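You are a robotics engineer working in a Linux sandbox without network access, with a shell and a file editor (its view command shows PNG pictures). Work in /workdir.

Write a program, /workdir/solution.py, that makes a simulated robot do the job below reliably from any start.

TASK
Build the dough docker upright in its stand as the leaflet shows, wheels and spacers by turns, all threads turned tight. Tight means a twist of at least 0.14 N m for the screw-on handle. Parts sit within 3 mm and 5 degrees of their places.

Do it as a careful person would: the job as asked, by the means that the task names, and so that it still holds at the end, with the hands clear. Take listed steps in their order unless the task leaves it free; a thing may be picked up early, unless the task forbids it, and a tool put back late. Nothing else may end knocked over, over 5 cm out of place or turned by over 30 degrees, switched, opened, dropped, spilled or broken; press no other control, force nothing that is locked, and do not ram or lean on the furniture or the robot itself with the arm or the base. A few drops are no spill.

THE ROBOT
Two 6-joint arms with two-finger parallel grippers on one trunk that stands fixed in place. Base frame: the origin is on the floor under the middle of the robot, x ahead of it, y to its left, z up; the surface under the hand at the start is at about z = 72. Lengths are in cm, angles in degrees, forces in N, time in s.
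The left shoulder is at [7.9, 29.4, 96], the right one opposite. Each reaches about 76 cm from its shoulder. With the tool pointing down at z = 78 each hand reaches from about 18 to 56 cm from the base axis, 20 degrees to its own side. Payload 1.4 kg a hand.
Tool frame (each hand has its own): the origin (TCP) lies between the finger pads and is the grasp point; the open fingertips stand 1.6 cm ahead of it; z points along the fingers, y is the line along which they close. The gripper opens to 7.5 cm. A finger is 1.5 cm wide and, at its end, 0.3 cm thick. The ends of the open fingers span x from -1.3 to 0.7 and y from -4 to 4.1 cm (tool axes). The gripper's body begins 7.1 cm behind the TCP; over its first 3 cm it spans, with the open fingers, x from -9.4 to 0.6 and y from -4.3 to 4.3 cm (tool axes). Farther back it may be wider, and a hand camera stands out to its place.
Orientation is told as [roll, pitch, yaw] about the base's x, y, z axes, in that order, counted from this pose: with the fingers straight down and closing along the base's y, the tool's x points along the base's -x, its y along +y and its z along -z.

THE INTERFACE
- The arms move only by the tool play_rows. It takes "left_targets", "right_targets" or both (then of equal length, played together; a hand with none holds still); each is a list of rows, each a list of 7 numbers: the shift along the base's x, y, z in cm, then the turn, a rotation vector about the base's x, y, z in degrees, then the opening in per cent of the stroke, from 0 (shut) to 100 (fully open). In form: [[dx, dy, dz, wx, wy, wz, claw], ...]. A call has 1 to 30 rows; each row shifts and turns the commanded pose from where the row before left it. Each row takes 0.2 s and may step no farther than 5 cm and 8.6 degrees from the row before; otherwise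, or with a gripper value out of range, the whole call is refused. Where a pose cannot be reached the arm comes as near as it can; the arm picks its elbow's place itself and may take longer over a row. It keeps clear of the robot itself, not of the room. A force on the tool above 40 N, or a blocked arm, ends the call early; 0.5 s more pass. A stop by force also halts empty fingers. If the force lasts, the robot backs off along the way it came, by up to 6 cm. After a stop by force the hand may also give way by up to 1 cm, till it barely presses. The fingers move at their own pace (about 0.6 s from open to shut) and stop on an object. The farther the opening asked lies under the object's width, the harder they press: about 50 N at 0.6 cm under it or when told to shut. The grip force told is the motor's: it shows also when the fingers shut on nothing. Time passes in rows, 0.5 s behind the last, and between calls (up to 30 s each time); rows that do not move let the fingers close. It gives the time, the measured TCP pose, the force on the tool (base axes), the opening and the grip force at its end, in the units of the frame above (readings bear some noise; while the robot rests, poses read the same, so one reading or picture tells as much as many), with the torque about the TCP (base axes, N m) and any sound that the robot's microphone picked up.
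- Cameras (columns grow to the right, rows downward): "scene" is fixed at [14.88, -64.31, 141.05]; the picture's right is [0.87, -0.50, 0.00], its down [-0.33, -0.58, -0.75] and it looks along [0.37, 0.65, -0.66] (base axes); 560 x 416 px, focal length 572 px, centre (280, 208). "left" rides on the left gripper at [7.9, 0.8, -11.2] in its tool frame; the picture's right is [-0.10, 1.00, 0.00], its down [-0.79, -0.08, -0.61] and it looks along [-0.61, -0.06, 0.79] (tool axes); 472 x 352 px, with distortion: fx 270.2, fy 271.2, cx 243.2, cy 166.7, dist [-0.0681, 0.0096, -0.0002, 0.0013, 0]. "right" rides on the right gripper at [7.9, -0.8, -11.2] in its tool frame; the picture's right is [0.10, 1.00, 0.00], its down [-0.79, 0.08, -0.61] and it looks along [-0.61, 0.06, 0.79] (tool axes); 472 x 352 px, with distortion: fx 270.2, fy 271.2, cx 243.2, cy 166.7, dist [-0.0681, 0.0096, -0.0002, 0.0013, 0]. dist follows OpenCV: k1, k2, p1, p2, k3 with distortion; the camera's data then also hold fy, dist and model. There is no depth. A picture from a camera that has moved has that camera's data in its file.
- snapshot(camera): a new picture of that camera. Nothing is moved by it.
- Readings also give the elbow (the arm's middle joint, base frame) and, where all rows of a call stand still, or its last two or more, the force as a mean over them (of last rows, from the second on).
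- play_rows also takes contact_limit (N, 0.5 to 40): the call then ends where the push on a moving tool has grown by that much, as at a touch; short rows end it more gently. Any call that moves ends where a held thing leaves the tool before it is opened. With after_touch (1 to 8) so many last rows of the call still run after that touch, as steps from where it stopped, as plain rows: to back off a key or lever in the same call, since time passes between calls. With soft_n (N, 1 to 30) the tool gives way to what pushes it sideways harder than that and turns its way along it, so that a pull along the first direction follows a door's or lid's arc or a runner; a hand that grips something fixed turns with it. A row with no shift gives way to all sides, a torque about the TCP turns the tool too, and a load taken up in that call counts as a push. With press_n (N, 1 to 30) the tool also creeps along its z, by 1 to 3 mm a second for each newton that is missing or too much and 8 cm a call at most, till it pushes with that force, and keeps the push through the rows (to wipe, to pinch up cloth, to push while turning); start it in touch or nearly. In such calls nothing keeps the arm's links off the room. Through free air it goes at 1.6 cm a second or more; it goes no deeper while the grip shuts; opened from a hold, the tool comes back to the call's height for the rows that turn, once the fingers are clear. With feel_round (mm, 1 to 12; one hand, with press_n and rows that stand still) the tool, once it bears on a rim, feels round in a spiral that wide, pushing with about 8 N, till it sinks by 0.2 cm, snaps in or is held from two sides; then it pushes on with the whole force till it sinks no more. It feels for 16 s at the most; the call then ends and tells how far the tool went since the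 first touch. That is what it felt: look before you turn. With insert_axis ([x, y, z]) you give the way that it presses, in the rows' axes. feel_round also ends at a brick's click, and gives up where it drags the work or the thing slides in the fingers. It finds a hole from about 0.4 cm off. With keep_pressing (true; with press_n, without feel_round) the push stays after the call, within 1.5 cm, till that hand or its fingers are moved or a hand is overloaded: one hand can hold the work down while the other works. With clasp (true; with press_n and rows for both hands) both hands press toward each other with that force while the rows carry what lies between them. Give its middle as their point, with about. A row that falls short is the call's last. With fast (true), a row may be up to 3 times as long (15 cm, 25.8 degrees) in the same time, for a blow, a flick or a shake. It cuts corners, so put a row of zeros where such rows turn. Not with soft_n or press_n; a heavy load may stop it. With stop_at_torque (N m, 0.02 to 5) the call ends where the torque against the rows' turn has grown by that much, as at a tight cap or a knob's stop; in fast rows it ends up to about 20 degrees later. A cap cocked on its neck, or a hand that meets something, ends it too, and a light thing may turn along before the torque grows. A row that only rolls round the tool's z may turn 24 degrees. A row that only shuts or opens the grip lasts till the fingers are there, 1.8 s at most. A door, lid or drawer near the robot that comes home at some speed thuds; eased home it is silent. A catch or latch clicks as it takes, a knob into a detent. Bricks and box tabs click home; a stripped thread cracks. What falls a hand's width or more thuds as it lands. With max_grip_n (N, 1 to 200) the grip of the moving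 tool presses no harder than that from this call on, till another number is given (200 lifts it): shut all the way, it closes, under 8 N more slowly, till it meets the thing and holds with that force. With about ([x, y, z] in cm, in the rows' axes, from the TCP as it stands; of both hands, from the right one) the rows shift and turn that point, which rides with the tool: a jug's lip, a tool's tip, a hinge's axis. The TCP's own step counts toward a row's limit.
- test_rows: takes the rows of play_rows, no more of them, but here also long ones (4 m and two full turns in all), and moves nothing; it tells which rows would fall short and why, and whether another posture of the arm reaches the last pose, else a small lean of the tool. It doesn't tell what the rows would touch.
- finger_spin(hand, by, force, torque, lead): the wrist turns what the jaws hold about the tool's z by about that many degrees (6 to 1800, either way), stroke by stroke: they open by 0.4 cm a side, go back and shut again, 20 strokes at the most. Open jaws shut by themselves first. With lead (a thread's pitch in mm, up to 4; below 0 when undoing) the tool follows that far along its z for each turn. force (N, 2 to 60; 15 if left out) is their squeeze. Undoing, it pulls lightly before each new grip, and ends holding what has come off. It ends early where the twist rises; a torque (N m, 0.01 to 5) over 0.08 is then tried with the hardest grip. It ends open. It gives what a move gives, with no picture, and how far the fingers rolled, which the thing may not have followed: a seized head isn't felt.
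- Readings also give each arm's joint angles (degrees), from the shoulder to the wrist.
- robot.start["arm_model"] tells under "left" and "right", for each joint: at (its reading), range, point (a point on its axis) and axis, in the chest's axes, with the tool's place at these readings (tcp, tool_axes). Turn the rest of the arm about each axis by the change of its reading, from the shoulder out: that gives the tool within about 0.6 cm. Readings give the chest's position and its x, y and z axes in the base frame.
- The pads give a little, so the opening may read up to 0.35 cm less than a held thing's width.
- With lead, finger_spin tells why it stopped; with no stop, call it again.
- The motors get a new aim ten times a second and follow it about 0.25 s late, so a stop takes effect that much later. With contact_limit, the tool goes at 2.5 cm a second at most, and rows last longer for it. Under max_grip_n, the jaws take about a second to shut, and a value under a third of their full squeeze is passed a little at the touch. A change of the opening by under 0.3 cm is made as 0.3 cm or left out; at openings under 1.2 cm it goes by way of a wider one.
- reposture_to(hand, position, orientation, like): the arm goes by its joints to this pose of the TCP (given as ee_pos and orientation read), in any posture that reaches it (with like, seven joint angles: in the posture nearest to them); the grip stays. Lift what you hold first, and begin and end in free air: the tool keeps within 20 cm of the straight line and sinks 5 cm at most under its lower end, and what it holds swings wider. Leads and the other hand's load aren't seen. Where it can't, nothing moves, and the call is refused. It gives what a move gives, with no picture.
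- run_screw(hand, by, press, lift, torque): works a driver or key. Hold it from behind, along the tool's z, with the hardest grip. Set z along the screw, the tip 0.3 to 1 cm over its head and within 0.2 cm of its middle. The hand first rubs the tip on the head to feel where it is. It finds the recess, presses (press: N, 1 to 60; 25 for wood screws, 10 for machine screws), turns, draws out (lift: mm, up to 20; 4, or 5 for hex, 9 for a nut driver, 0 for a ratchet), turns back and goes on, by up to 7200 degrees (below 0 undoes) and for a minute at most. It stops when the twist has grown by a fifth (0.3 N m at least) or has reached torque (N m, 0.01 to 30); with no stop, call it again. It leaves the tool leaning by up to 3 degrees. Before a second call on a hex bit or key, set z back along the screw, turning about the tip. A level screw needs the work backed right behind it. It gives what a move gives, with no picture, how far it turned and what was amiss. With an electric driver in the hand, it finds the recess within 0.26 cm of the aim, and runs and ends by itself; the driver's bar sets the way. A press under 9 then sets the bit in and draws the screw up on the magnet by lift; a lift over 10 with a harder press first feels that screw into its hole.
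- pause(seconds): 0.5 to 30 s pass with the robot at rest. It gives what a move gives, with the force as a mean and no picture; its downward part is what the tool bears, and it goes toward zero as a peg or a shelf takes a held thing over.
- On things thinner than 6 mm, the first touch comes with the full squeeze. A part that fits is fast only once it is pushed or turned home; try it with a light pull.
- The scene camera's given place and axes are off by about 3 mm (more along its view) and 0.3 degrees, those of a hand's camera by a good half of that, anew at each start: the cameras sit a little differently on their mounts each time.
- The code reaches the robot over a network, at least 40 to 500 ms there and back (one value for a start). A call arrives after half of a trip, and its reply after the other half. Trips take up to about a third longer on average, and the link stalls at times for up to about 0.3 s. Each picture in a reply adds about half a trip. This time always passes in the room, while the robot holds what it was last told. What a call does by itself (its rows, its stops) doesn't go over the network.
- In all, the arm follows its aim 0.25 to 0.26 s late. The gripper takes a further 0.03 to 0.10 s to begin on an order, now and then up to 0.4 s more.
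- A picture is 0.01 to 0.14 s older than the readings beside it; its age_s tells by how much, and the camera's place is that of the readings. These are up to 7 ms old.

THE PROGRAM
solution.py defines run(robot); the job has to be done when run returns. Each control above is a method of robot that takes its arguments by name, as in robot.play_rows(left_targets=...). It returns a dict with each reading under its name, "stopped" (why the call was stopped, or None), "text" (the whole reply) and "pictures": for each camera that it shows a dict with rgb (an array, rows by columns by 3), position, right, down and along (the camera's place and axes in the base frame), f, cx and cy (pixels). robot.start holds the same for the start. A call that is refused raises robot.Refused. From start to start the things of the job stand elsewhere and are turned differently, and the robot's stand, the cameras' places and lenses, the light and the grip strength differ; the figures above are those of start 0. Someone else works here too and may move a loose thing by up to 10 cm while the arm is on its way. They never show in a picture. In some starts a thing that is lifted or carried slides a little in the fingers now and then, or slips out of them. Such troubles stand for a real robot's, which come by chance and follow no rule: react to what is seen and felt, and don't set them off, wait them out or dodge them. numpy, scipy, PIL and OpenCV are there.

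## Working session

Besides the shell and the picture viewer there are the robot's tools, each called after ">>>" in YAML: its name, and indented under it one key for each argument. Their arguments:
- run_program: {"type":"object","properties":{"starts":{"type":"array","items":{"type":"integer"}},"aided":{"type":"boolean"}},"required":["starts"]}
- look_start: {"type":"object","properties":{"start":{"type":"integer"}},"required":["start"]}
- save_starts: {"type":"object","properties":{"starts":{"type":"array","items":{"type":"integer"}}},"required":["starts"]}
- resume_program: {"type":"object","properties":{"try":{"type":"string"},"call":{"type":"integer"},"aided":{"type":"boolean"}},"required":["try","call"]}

Start 0 reads:
time_s: 0.0
left_ee_pos: [34.55, 19.8, 94.32]
left_orientation: [0.3, -1.0, -0.1]
left_contact_force: [0.0, -0.4, -1.2]
left_wrist_torque: [0.0, 0.0, -0.01]
left_width: 7.5
left_grasp_force: 0.0
left_joint angles: [17.5, 15.6, 0.0, 95.0, 68.6, 90.6, 17.4]
left_elbow: [14.71, 27.31, 121.39]
right_ee_pos: [36.28, -15.74, 94.37]
right_orientation: [0.9, -0.4, 0.0]
right_contact_force: [-0.2, 0.4, -0.2]
right_wrist_torque: [0.0, 0.01, 0.01]
right_width: 7.5
right_grasp_force: 0.0
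right_joint angles: [22.1, 22.3, 0.0, 86.0, 71.0, 89.3, 22.0]
right_elbow: [17.09, -25.51, 120.41]
chest position: [-0.0, -0.01, 96.01]
chest axes: [[1.0, -0.0004, 0.0], [0.0004, 1.0, 0.0], [0.0, 0.0, 1.0]]
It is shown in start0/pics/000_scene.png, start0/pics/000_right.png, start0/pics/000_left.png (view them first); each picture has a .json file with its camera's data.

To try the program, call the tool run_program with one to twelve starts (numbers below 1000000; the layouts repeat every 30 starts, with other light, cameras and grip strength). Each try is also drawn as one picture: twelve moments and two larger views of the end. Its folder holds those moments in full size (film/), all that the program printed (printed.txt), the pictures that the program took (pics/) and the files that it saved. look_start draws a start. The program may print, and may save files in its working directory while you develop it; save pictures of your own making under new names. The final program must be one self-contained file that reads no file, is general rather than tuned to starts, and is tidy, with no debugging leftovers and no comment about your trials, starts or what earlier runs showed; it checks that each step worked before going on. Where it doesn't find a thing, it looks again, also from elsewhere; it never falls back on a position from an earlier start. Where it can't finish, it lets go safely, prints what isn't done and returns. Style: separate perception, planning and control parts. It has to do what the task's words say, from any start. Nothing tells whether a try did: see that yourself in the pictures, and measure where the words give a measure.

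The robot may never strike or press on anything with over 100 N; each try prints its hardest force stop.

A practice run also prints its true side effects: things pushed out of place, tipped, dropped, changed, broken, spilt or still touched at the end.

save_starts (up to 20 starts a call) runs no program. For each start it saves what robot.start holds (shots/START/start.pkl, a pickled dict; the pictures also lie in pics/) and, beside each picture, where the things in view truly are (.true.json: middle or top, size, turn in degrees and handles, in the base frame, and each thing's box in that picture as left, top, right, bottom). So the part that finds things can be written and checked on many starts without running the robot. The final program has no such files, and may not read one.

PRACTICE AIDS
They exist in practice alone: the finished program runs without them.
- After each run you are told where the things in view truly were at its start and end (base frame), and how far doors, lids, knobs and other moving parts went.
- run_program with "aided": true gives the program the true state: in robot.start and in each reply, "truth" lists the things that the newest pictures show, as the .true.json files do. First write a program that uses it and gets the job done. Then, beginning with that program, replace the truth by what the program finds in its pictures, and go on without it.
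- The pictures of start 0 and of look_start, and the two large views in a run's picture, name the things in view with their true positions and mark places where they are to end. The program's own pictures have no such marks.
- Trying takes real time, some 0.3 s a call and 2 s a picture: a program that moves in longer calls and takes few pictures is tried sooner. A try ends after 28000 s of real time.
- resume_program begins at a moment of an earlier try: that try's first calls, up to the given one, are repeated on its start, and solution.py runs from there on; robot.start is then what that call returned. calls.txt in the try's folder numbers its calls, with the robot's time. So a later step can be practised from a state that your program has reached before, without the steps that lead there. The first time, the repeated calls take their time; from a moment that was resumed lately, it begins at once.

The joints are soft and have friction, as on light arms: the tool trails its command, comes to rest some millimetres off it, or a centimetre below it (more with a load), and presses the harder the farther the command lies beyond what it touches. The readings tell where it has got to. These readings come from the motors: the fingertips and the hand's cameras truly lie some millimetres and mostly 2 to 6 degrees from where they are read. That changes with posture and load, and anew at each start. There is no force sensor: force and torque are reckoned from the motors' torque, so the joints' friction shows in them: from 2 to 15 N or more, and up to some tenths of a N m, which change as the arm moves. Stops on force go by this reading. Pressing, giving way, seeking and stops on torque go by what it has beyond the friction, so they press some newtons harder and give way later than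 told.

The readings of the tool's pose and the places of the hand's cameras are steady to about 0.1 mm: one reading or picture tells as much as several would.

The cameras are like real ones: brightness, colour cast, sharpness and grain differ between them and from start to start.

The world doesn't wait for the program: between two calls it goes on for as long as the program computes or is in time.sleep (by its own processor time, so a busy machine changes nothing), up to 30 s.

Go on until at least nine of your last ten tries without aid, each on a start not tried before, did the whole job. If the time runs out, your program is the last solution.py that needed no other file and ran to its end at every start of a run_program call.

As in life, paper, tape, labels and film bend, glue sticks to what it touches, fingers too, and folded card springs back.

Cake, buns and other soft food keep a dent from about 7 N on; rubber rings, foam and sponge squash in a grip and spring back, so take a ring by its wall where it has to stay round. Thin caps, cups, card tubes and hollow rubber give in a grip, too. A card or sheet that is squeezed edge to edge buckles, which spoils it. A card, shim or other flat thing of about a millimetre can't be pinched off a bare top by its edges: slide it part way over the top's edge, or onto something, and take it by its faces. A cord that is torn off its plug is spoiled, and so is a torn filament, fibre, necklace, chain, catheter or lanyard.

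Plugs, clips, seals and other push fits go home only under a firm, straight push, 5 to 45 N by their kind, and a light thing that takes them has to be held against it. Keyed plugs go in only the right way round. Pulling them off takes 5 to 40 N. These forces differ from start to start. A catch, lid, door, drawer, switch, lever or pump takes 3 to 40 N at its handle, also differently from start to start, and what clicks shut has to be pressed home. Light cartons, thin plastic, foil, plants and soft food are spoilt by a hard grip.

```bash
cd /workdir; ls -laR . | head -50; cat start0/pics/*.json; nproc; free -g; python3 -c "import sys, numpy, scipy, cv2; print(sys.version, numpy.__version__, scipy.__version__, cv2.__version__)"
```

```text
.:
total 16
drwxr-xr-x  4 agent agent 4096 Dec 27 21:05 .
drwxr-xr-x 22 root  root  4096 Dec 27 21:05 ..
drwxr-xr-x  2 agent agent 4096 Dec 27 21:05 pics
drwxr-xr-x  3 agent agent 4096 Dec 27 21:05 start0

./pics:
total 8
drwxr-xr-x 2 agent agent 4096 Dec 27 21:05 .
drwxr-xr-x 4 agent agent 4096 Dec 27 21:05 ..

./start0:
total 12
drwxr-xr-x 3 agent agent 4096 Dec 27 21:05 .
drwxr-xr-x 4 agent agent 4096 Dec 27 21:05 ..
drwxr-xr-x 2 agent agent 4096 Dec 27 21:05 pics

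./start0/pics:
total 856
drwxr-xr-x 2 agent agent   4096 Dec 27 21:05 .
drwxr-xr-x 3 agent agent   4096 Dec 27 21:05 ..
-rw-r--r-- 1 agent agent    275 Jan  1  1970 000_left.json
-rw-r--r-- 1 agent agent 240823 Jan  1  1970 000_left.png
-rw-r--r-- 1 agent agent    275 Jan  1  1970 000_right.json
-rw-r--r-- 1 agent agent 254702 Jan  1  1970 000_right.png
-rw-r--r-- 1 agent agent    197 Jan  1  1970 000_scene.json
-rw-r--r-- 1 agent agent 353318 Jan  1  1970 000_scene.png
{"position": [26.45, 20.64, 105.43], "right": [0.0986, 0.9951, 0.0081], "down": [0.7767, -0.082, 0.6244], "along": [0.6219, -0.0553, -0.7811], "f": 270.2, "cx": 243.2, "cy": 166.7, "fy": 271.2, "dist": [-0.0681, 0.0096, -0.0002, 0.0013, 0], "model": "radial", "age_s": 0.072}{"position": [28.18, -16.59, 105.57], "right": [-0.0989, 0.995, 0.0161], "down": [0.7829, 0.0679, 0.6184], "along": [0.6142, 0.0737, -0.7856], "f": 270.2, "cx": 243.2, "cy": 166.7, "fy": 271.2, "dist": [-0.0681, 0.0096, -0.0002, 0.0013, 0], "model": "radial", "age_s": 0.089}{"position": [14.88, -64.31, 141.05], "right": [0.8686, -0.4955, 0.0], "down": [-0.3282, -0.5754, -0.7491], "along": [0.3712, 0.6507, -0.6624], "f": 571.5, "cx": 280.0, "cy": 208.0, "age_s": 0.098}2
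               total        used        free      shared  buff/cache   available
Mem:               3           0           3           0           0           3
Swap:              0           0           0
3.13.15 (main, Aug  5 2026, 12:25:43) [GCC 15.3.0] 2.3.5 1.16.1 4.12.0
```

View /workdir/start0/pics/000_scene.png

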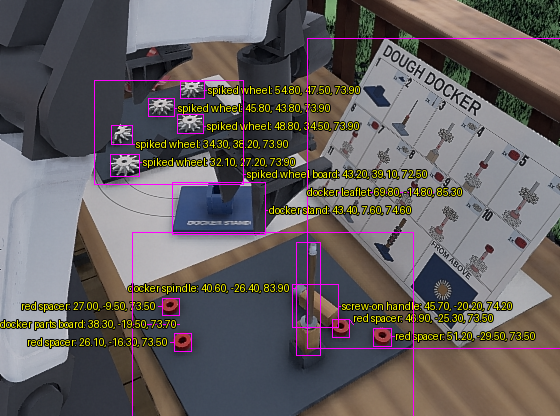

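View /workdir/start0/pics/000_right.png

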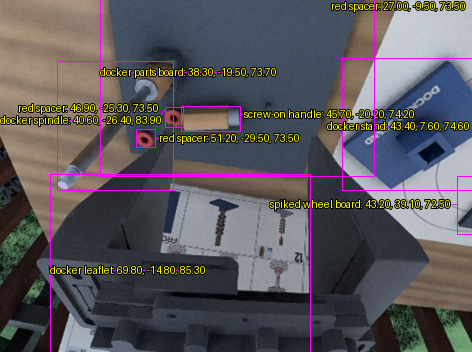

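View /workdir/start0/pics/000_left.png

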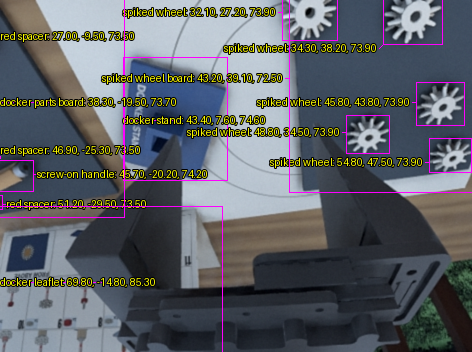

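>>> save_starts:
  starts: [0,1,2,3,4,5,6,7,8,9,10,11,12,13,14,15,16,17,18,19]

```text
shots/0: start.pkl, pics/000_scene.true.json, pics/000_right.true.json, pics/000_left.true.json
shots/1: start.pkl, pics/000_scene.true.json, pics/000_right.true.json, pics/000_left.true.json
shots/2: start.pkl, pics/000_scene.true.json, pics/000_right.true.json, pics/000_left.true.json
shots/3: start.pkl, pics/000_scene.true.json, pics/000_right.true.json, pics/000_left.true.json
shots/4: start.pkl, pics/000_scene.true.json, pics/000_right.true.json, pics/000_left.true.json
shots/5: start.pkl, pics/000_scene.true.json, pics/000_right.true.json, pics/000_left.true.json
shots/6: start.pkl, pics/000_scene.true.json, pics/000_right.true.json, pics/000_left.true.json
shots/7: start.pkl, pics/000_scene.true.json, pics/000_right.true.json, pics/000_left.true.json
shots/8: start.pkl, pics/000_scene.true.json, pics/000_right.true.json, pics/000_left.true.json
shots/9: start.pkl, pics/000_scene.true.json, pics/000_right.true.json, pics/000_left.true.json
shots/10: start.pkl, pics/000_scene.true.json, pics/000_right.true.json, pics/000_left.true.json
shots/11: start.pkl, pics/000_scene.true.json, pics/000_right.true.json, pics/000_left.true.json
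shots/12: start.pkl, pics/000_scene.true.json, pics/000_right.true.json, pics/000_left.true.json
shots/13: start.pkl, pics/000_scene.true.json, pics/000_right.true.json, pics/000_left.true.json
shots/14: start.pkl, pics/000_scene.true.json, pics/000_right.true.json, pics/000_left.true.json
shots/15: start.pkl, pics/000_scene.true.json, pics/000_right.true.json, pics/000_left.true.json
shots/16: start.pkl, pics/000_scene.true.json, pics/000_right.true.json, pics/000_left.true.json
shots/17: start.pkl, pics/000_scene.true.json, pics/000_right.true.json, pics/000_left.true.json
shots/18: start.pkl, pics/000_scene.true.json, pics/000_right.true.json, pics/000_left.true.json
shots/19: start.pkl, pics/000_scene.true.json, pics/000_right.true.json, pics/000_left.true.json
```

```bash
cd /workdir; ls shots/0 shots/0/pics; cat shots/0/pics/000_scene.true.json; python3 -c "
import pickle
d=pickle.load(open('shots/0/start.pkl','rb'))
for k,v in d.items():
    if k=='pictures':
        for c,p in v.items(): print(c,{kk:(vv if kk!='rgb' else vv.shape) for kk,vv in p.items()})
    else: print(k,':',v)
"
```

```text
shots/0:
pics
start.pkl

shots/0/pics:
000_left.json
000_left.png
000_left.true.json
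000_right.json
000_right.png
000_right.true.json
000_scene.json
000_scene.png
000_scene.true.json
{"time_s": 0.0, "things": [{"name": "docker stand", "centre": [43.4, 7.6, 74.6], "size": [16.0, 12.0, 5.2], "yaw": -30.0, "tilt": 0, "foot_top_z": [72.0, 77.2], "box": [172, 182, 265, 234]}, {"name": "docker spindle", "centre": [40.6, -26.4, 83.9], "size": [2.4, 2.4, 21.8], "yaw": -88.0, "tilt": 0, "foot_top_z": [73.0, 94.7], "box": [296, 242, 320, 355]}, {"name": "spiked wheel", "centre": [32.1, 27.2, 73.9], "size": [5.5, 5.5, 1.8], "yaw": -109.0, "tilt": 0, "foot_top_z": [73.0, 74.8], "box": [110, 154, 139, 176]}, {"name": "red spacer", "centre": [51.2, -29.5, 73.5], "size": [2.4, 2.4, 1.0], "yaw": -88.0, "tilt": 0, "foot_top_z": [73.0, 74.0], "box": [373, 328, 391, 346]}, {"name": "spiked wheel", "centre": [34.3, 38.2, 73.9], "size": [5.5, 5.5, 1.8], "yaw": -27.0, "tilt": 0, "foot_top_z": [73.0, 74.8], "box": [111, 125, 132, 144]}, {"name": "red spacer", "centre": [27.0, -9.5, 73.5], "size": [2.4, 2.4, 1.0], "yaw": 71.0, "tilt": 0, "foot_top_z": [73.0, 74.0], "box": [162, 298, 179, 315]}, {"name": "spiked wheel", "centre": [54.8, 47.5, 73.9], "size": [5.5, 5.5, 1.8], "yaw": -63.0, "tilt": 0, "foot_top_z": [73.0, 74.8], "box": [180, 81, 204, 98]}, {"name": "red spacer", "centre": [26.1, -16.3, 73.5], "size": [2.4, 2.4, 1.0], "yaw": -21.0, "tilt": 0, "foot_top_z": [73.0, 74.0], "box": [174, 333, 191, 351]}, {"name": "spiked wheel", "centre": [45.8, 43.8, 73.9], "size": [5.5, 5.5, 1.8], "yaw": -158.0, "tilt": 0, "foot_top_z": [73.0, 74.8], "box": [148, 98, 174, 116]}, {"name": "red spacer", "centre": [46.9, -25.3, 73.5], "size": [2.4, 2.4, 1.0], "yaw": -43.0, "tilt": 0, "foot_top_z": [73.0, 74.0], "box": [332, 319, 349, 337]}, {"name": "spiked wheel", "centre": [48.8, 34.5,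 73.9], "size": [5.5, 5.5, 1.8], "yaw": 156.0, "tilt": 0, "foot_top_z": [73.0, 74.8], "box": [177, 114, 203, 133]}, {"name": "screw-on handle", "centre": [45.7, -20.2, 74.2], "size": [2.4, 2.4, 7.4], "yaw": 102.0, "tilt": 90, "foot_top_z": [73.0, 75.4], "box": [292, 284, 338, 327]}, {"name": "docker parts board", "centre": [38.3, -19.5, 73.7], "size": [27.0, 32.0, 3.5], "yaw": -88.0, "tilt": 0, "foot_top_z": [72.0, 75.5], "box": [132, 232, 413, 416]}, {"name": "spiked wheel board", "centre": [43.2, 39.1, 72.5], "size": [27.0, 32.0, 1.0], "yaw": -91.0, "tilt": 0, "foot_top_z": [72.0, 73.0], "box": [94, 80, 243, 184]}, {"name": "docker leaflet", "centre": [69.8, -14.8, 85.3], "size": [42.0, 19.3, 26.5], "yaw": -90.0, "tilt": 0, "foot_top_z": [72.0, 98.5], "box": [307, 38, 560, 348]}]}stopped : None
text : time_s: 0.0
left_ee_pos: [34.55, 19.8, 94.32]
left_orientation: [0.3, -1.0, -0.1]
left_contact_force: [0.0, -0.4, -1.2]
left_wrist_torque: [0.0, 0.0, -0.01]
left_width: 7.5
left_grasp_force: 0.0
left_joint angles: [17.5, 15.6, 0.0, 95.0, 68.6, 90.6, 17.4]
left_elbow: [14.71, 27.31, 121.39]
right_ee_pos: [36.28, -15.74, 94.37]
right_orientation: [0.9, -0.4, 0.0]
right_contact_force: [-0.2, 0.4, -0.2]
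right_wrist_torque: [0.0, 0.01, 0.01]
right_width: 7.5
right_grasp_force: 0.0
right_joint angles: [22.1, 22.3, 0.0, 86.0, 71.0, 89.3, 22.0]
right_elbow: [17.09, -25.51, 120.41]
chest position: [-0.0, -0.01, 96.01]
chest axes: [[1.0, -0.0004, 0.0], [0.0004, 1.0, 0.0], [0.0, 0.0, 1.0]]
time_s : 0.0
left_ee_pos : [34.55, 19.8, 94.32]
left_orientation : [0.3, -1.0, -0.1]
left_contact_force : [0.0, -0.4, -1.2]
left_wrist_torque : [0.0, 0.0, -0.01]
left_width : 7.5
left_grasp_force : 0.0
left_joint angles : [17.5, 15.6, 0.0, 95.0, 68.6, 90.6, 17.4]
left_elbow : [14.71, 27.31, 121.39]
right_ee_pos : [36.28, -15.74, 94.37]
right_orientation : [0.9, -0.4, 0.0]
right_contact_force : [-0.2, 0.4, -0.2]
right_wrist_torque : [0.0, 0.01, 0.01]
right_width : 7.5
right_grasp_force : 0.0
right_joint angles : [22.1, 22.3, 0.0, 86.0, 71.0, 89.3, 22.0]
right_elbow : [17.09, -25.51, 120.41]
chest position : [-0.0, -0.01, 96.01]
chest axes : [[1.0, -0.0004, 0.0], [0.0004, 1.0, 0.0], [0.0, 0.0, 1.0]]
scene {'position': array([ 14.88, -64.31, 141.05]), 'right': array([ 0.8686, -0.4955,  0.    ]), 'down': array([-0.3282, -0.5754, -0.7491]), 'along': array([ 0.3712,  0.6507, -0.6624]), 'f': 571.5, 'cx': 280.0, 'cy': 208.0, 'age_s': 0.098, 'rgb': (416, 560, 3)}
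right {'position': array([ 28.18, -16.59, 105.57]), 'right': array([-0.0989,  0.995 ,  0.0161]), 'down': array([0.7829, 0.0679, 0.6184]), 'along': array([ 0.6142,  0.0737, -0.7856]), 'f': 270.2, 'cx': 243.2, 'cy': 166.7, 'fy': 271.2, 'dist': array([-0.0681,  0.0096, -0.0002,  0.0013,  0.    ]), 'model': 'radial', 'age_s': 0.089, 'rgb': (352, 472, 3)}
left {'position': array([ 26.45,  20.64, 105.43]), 'right': array([0.0986, 0.9951, 0.0081]), 'down': array([ 0.7767, -0.082 ,  0.6244]), 'along': array([ 0.6219, -0.0553, -0.7811]), 'f': 270.2, 'cx': 243.2, 'cy': 166.7, 'fy': 271.2, 'dist': array([-0.0681,  0.0096, -0.0002,  0.0013,  0.    ]), 'model': 'radial', 'age_s': 0.072, 'rgb': (352, 472, 3)}
arm_model : {'left': {'at': [17.49, 15.61, 0.0, 95.01, 68.56, 90.58, 17.37], 'range': [[-148.0, 173.0], [-88.0, 118.0], [0.0, 0.0], [2.0, 175.0], [-88.0, 88.0], [2.0, 178.0], [-118.0, 118.0]], 'point': [[6.0, 30.0, -4.09], [7.91, 29.4, 0.0], [7.91, 29.4, 0.0], [14.68, 27.26, 25.43], [38.57, 19.74, 22.42], [42.44, 18.52, 15.07], [38.73, 19.73, 11.49]], 'axis': [[0.0, 0.0, -1.0], [0.3005, 0.9538, 0.0], [0.0, 0.0, 0.0], [0.3005, 0.9538, 0.0], [0.3005, 0.9538, 0.0], [0.9537, -0.3005, 0.0144], [-0.0168, -0.0053, 0.9998]], 'slides': [False, False, False, False, False, False, False], 'tcp': [34.55, 19.8, -1.69], 'tool_axes': [[-0.9999, 0.0019, -0.0168], [0.0019, 1.0, 0.0054], [0.0168, 0.0053, -0.9998]]}, 'right': {'at': [22.07, 22.33, 0.0, 85.95, 71.01, 89.3, 22.05], 'range': [[-148.0, 173.0], [-88.0, 118.0], [0.0, 0.0], [2.0, 175.0], [-88.0, 88.0], [2.0, 178.0], [-118.0, 118.0]], 'point': [[6.0, -30.0, -4.09], [7.85, -29.25, 0.0], [7.85, -29.25, 0.0], [17.15, -25.48, 24.42], [40.45, -16.03, 22.43], [44.2, -14.51, 15.08], [40.56, -15.94, 11.5]], 'axis': [[0.0, 0.0, 1.0], [-0.3758, 0.9267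, 0.0], [0.0, 0.0, 0.0], [-0.3758, 0.9267, 0.0], [-0.3758, 0.9267, 0.0], [-0.9266, -0.3757, -0.0124], [0.0069, 0.016, -0.9998]], 'slides': [False, False, False, False, False, False, False], 'tcp': [36.25, -15.73, -1.63], 'tool_axes': [[-1.0, -0.0004, -0.0069], [-0.0005, 0.9999, 0.016], [0.0069, 0.016, -0.9998]]}}
```

>>> save_starts:
  starts: [20,21,22,23,24,25,26,27,28,29]

```text
shots/20: start.pkl, pics/000_scene.true.json, pics/000_right.true.json, pics/000_left.true.json
shots/21: start.pkl, pics/000_scene.true.json, pics/000_right.true.json, pics/000_left.true.json
shots/22: start.pkl, pics/000_scene.true.json, pics/000_right.true.json, pics/000_left.true.json
shots/23: start.pkl, pics/000_scene.true.json, pics/000_right.true.json, pics/000_left.true.json
shots/24: start.pkl, pics/000_scene.true.json, pics/000_right.true.json, pics/000_left.true.json
shots/25: start.pkl, pics/000_scene.true.json, pics/000_right.true.json, pics/000_left.true.json
shots/26: start.pkl, pics/000_scene.true.json, pics/000_right.true.json, pics/000_left.true.json
shots/27: start.pkl, pics/000_scene.true.json, pics/000_right.true.json, pics/000_left.true.json
shots/28: start.pkl, pics/000_scene.true.json, pics/000_right.true.json, pics/000_left.true.json
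shots/29: start.pkl, pics/000_scene.true.json, pics/000_right.true.json, pics/000_left.true.json
```

```bash
cd /workdir; mkdir -p v; cat > mont.py <<'E'
import sys, cv2, numpy as np
def mont(files, out, cols=3, scale=1.0, labels=None):
    ims=[cv2.imread(f) if isinstance(f,str) else f for f in files]
    ims=[cv2.resize(i,None,fx=scale,fy=scale,interpolation=cv2.INTER_CUBIC) for i in ims]
    h=max(i.shape[0] for i in ims); w=max(i.shape[1] for i in ims)
    rows=(len(ims)+cols-1)//cols
    M=np.zeros((rows*h,cols*w,3),np.uint8)
    for k,i in enumerate(ims):
        r,c=divmod(k,cols); M[r*h:r*h+i.shape[0],c*w:c*w+i.shape[1]]=i
        if labels: cv2.putText(M,str(labels[k]),(c*w+4,r*h+16),cv2.FONT_HERSHEY_SIMPLEX,0.5,(0,255,255),1)
    cv2.imwrite(out,M)
if __name__=='__main__':
    mont(sys.argv[4:],sys.argv[1],int(sys.argv[2]),float(sys.argv[3]),[f.split('/')[-1] for f in sys.argv[4:]])
E
python3 -c "
from mont import *
mont([f'shots/{i}/pics/000_scene.png' for i in range(12)],'v/a.png',3,1.0,list(range(12)))
im=cv2.imread('shots/0/pics/000_scene.png'); cv2.imwrite('v/b.png',cv2.resize(im,None,fx=3,fy=3,interpolation=cv2.INTER_CUBIC))
"
```

```text
(no output)
```

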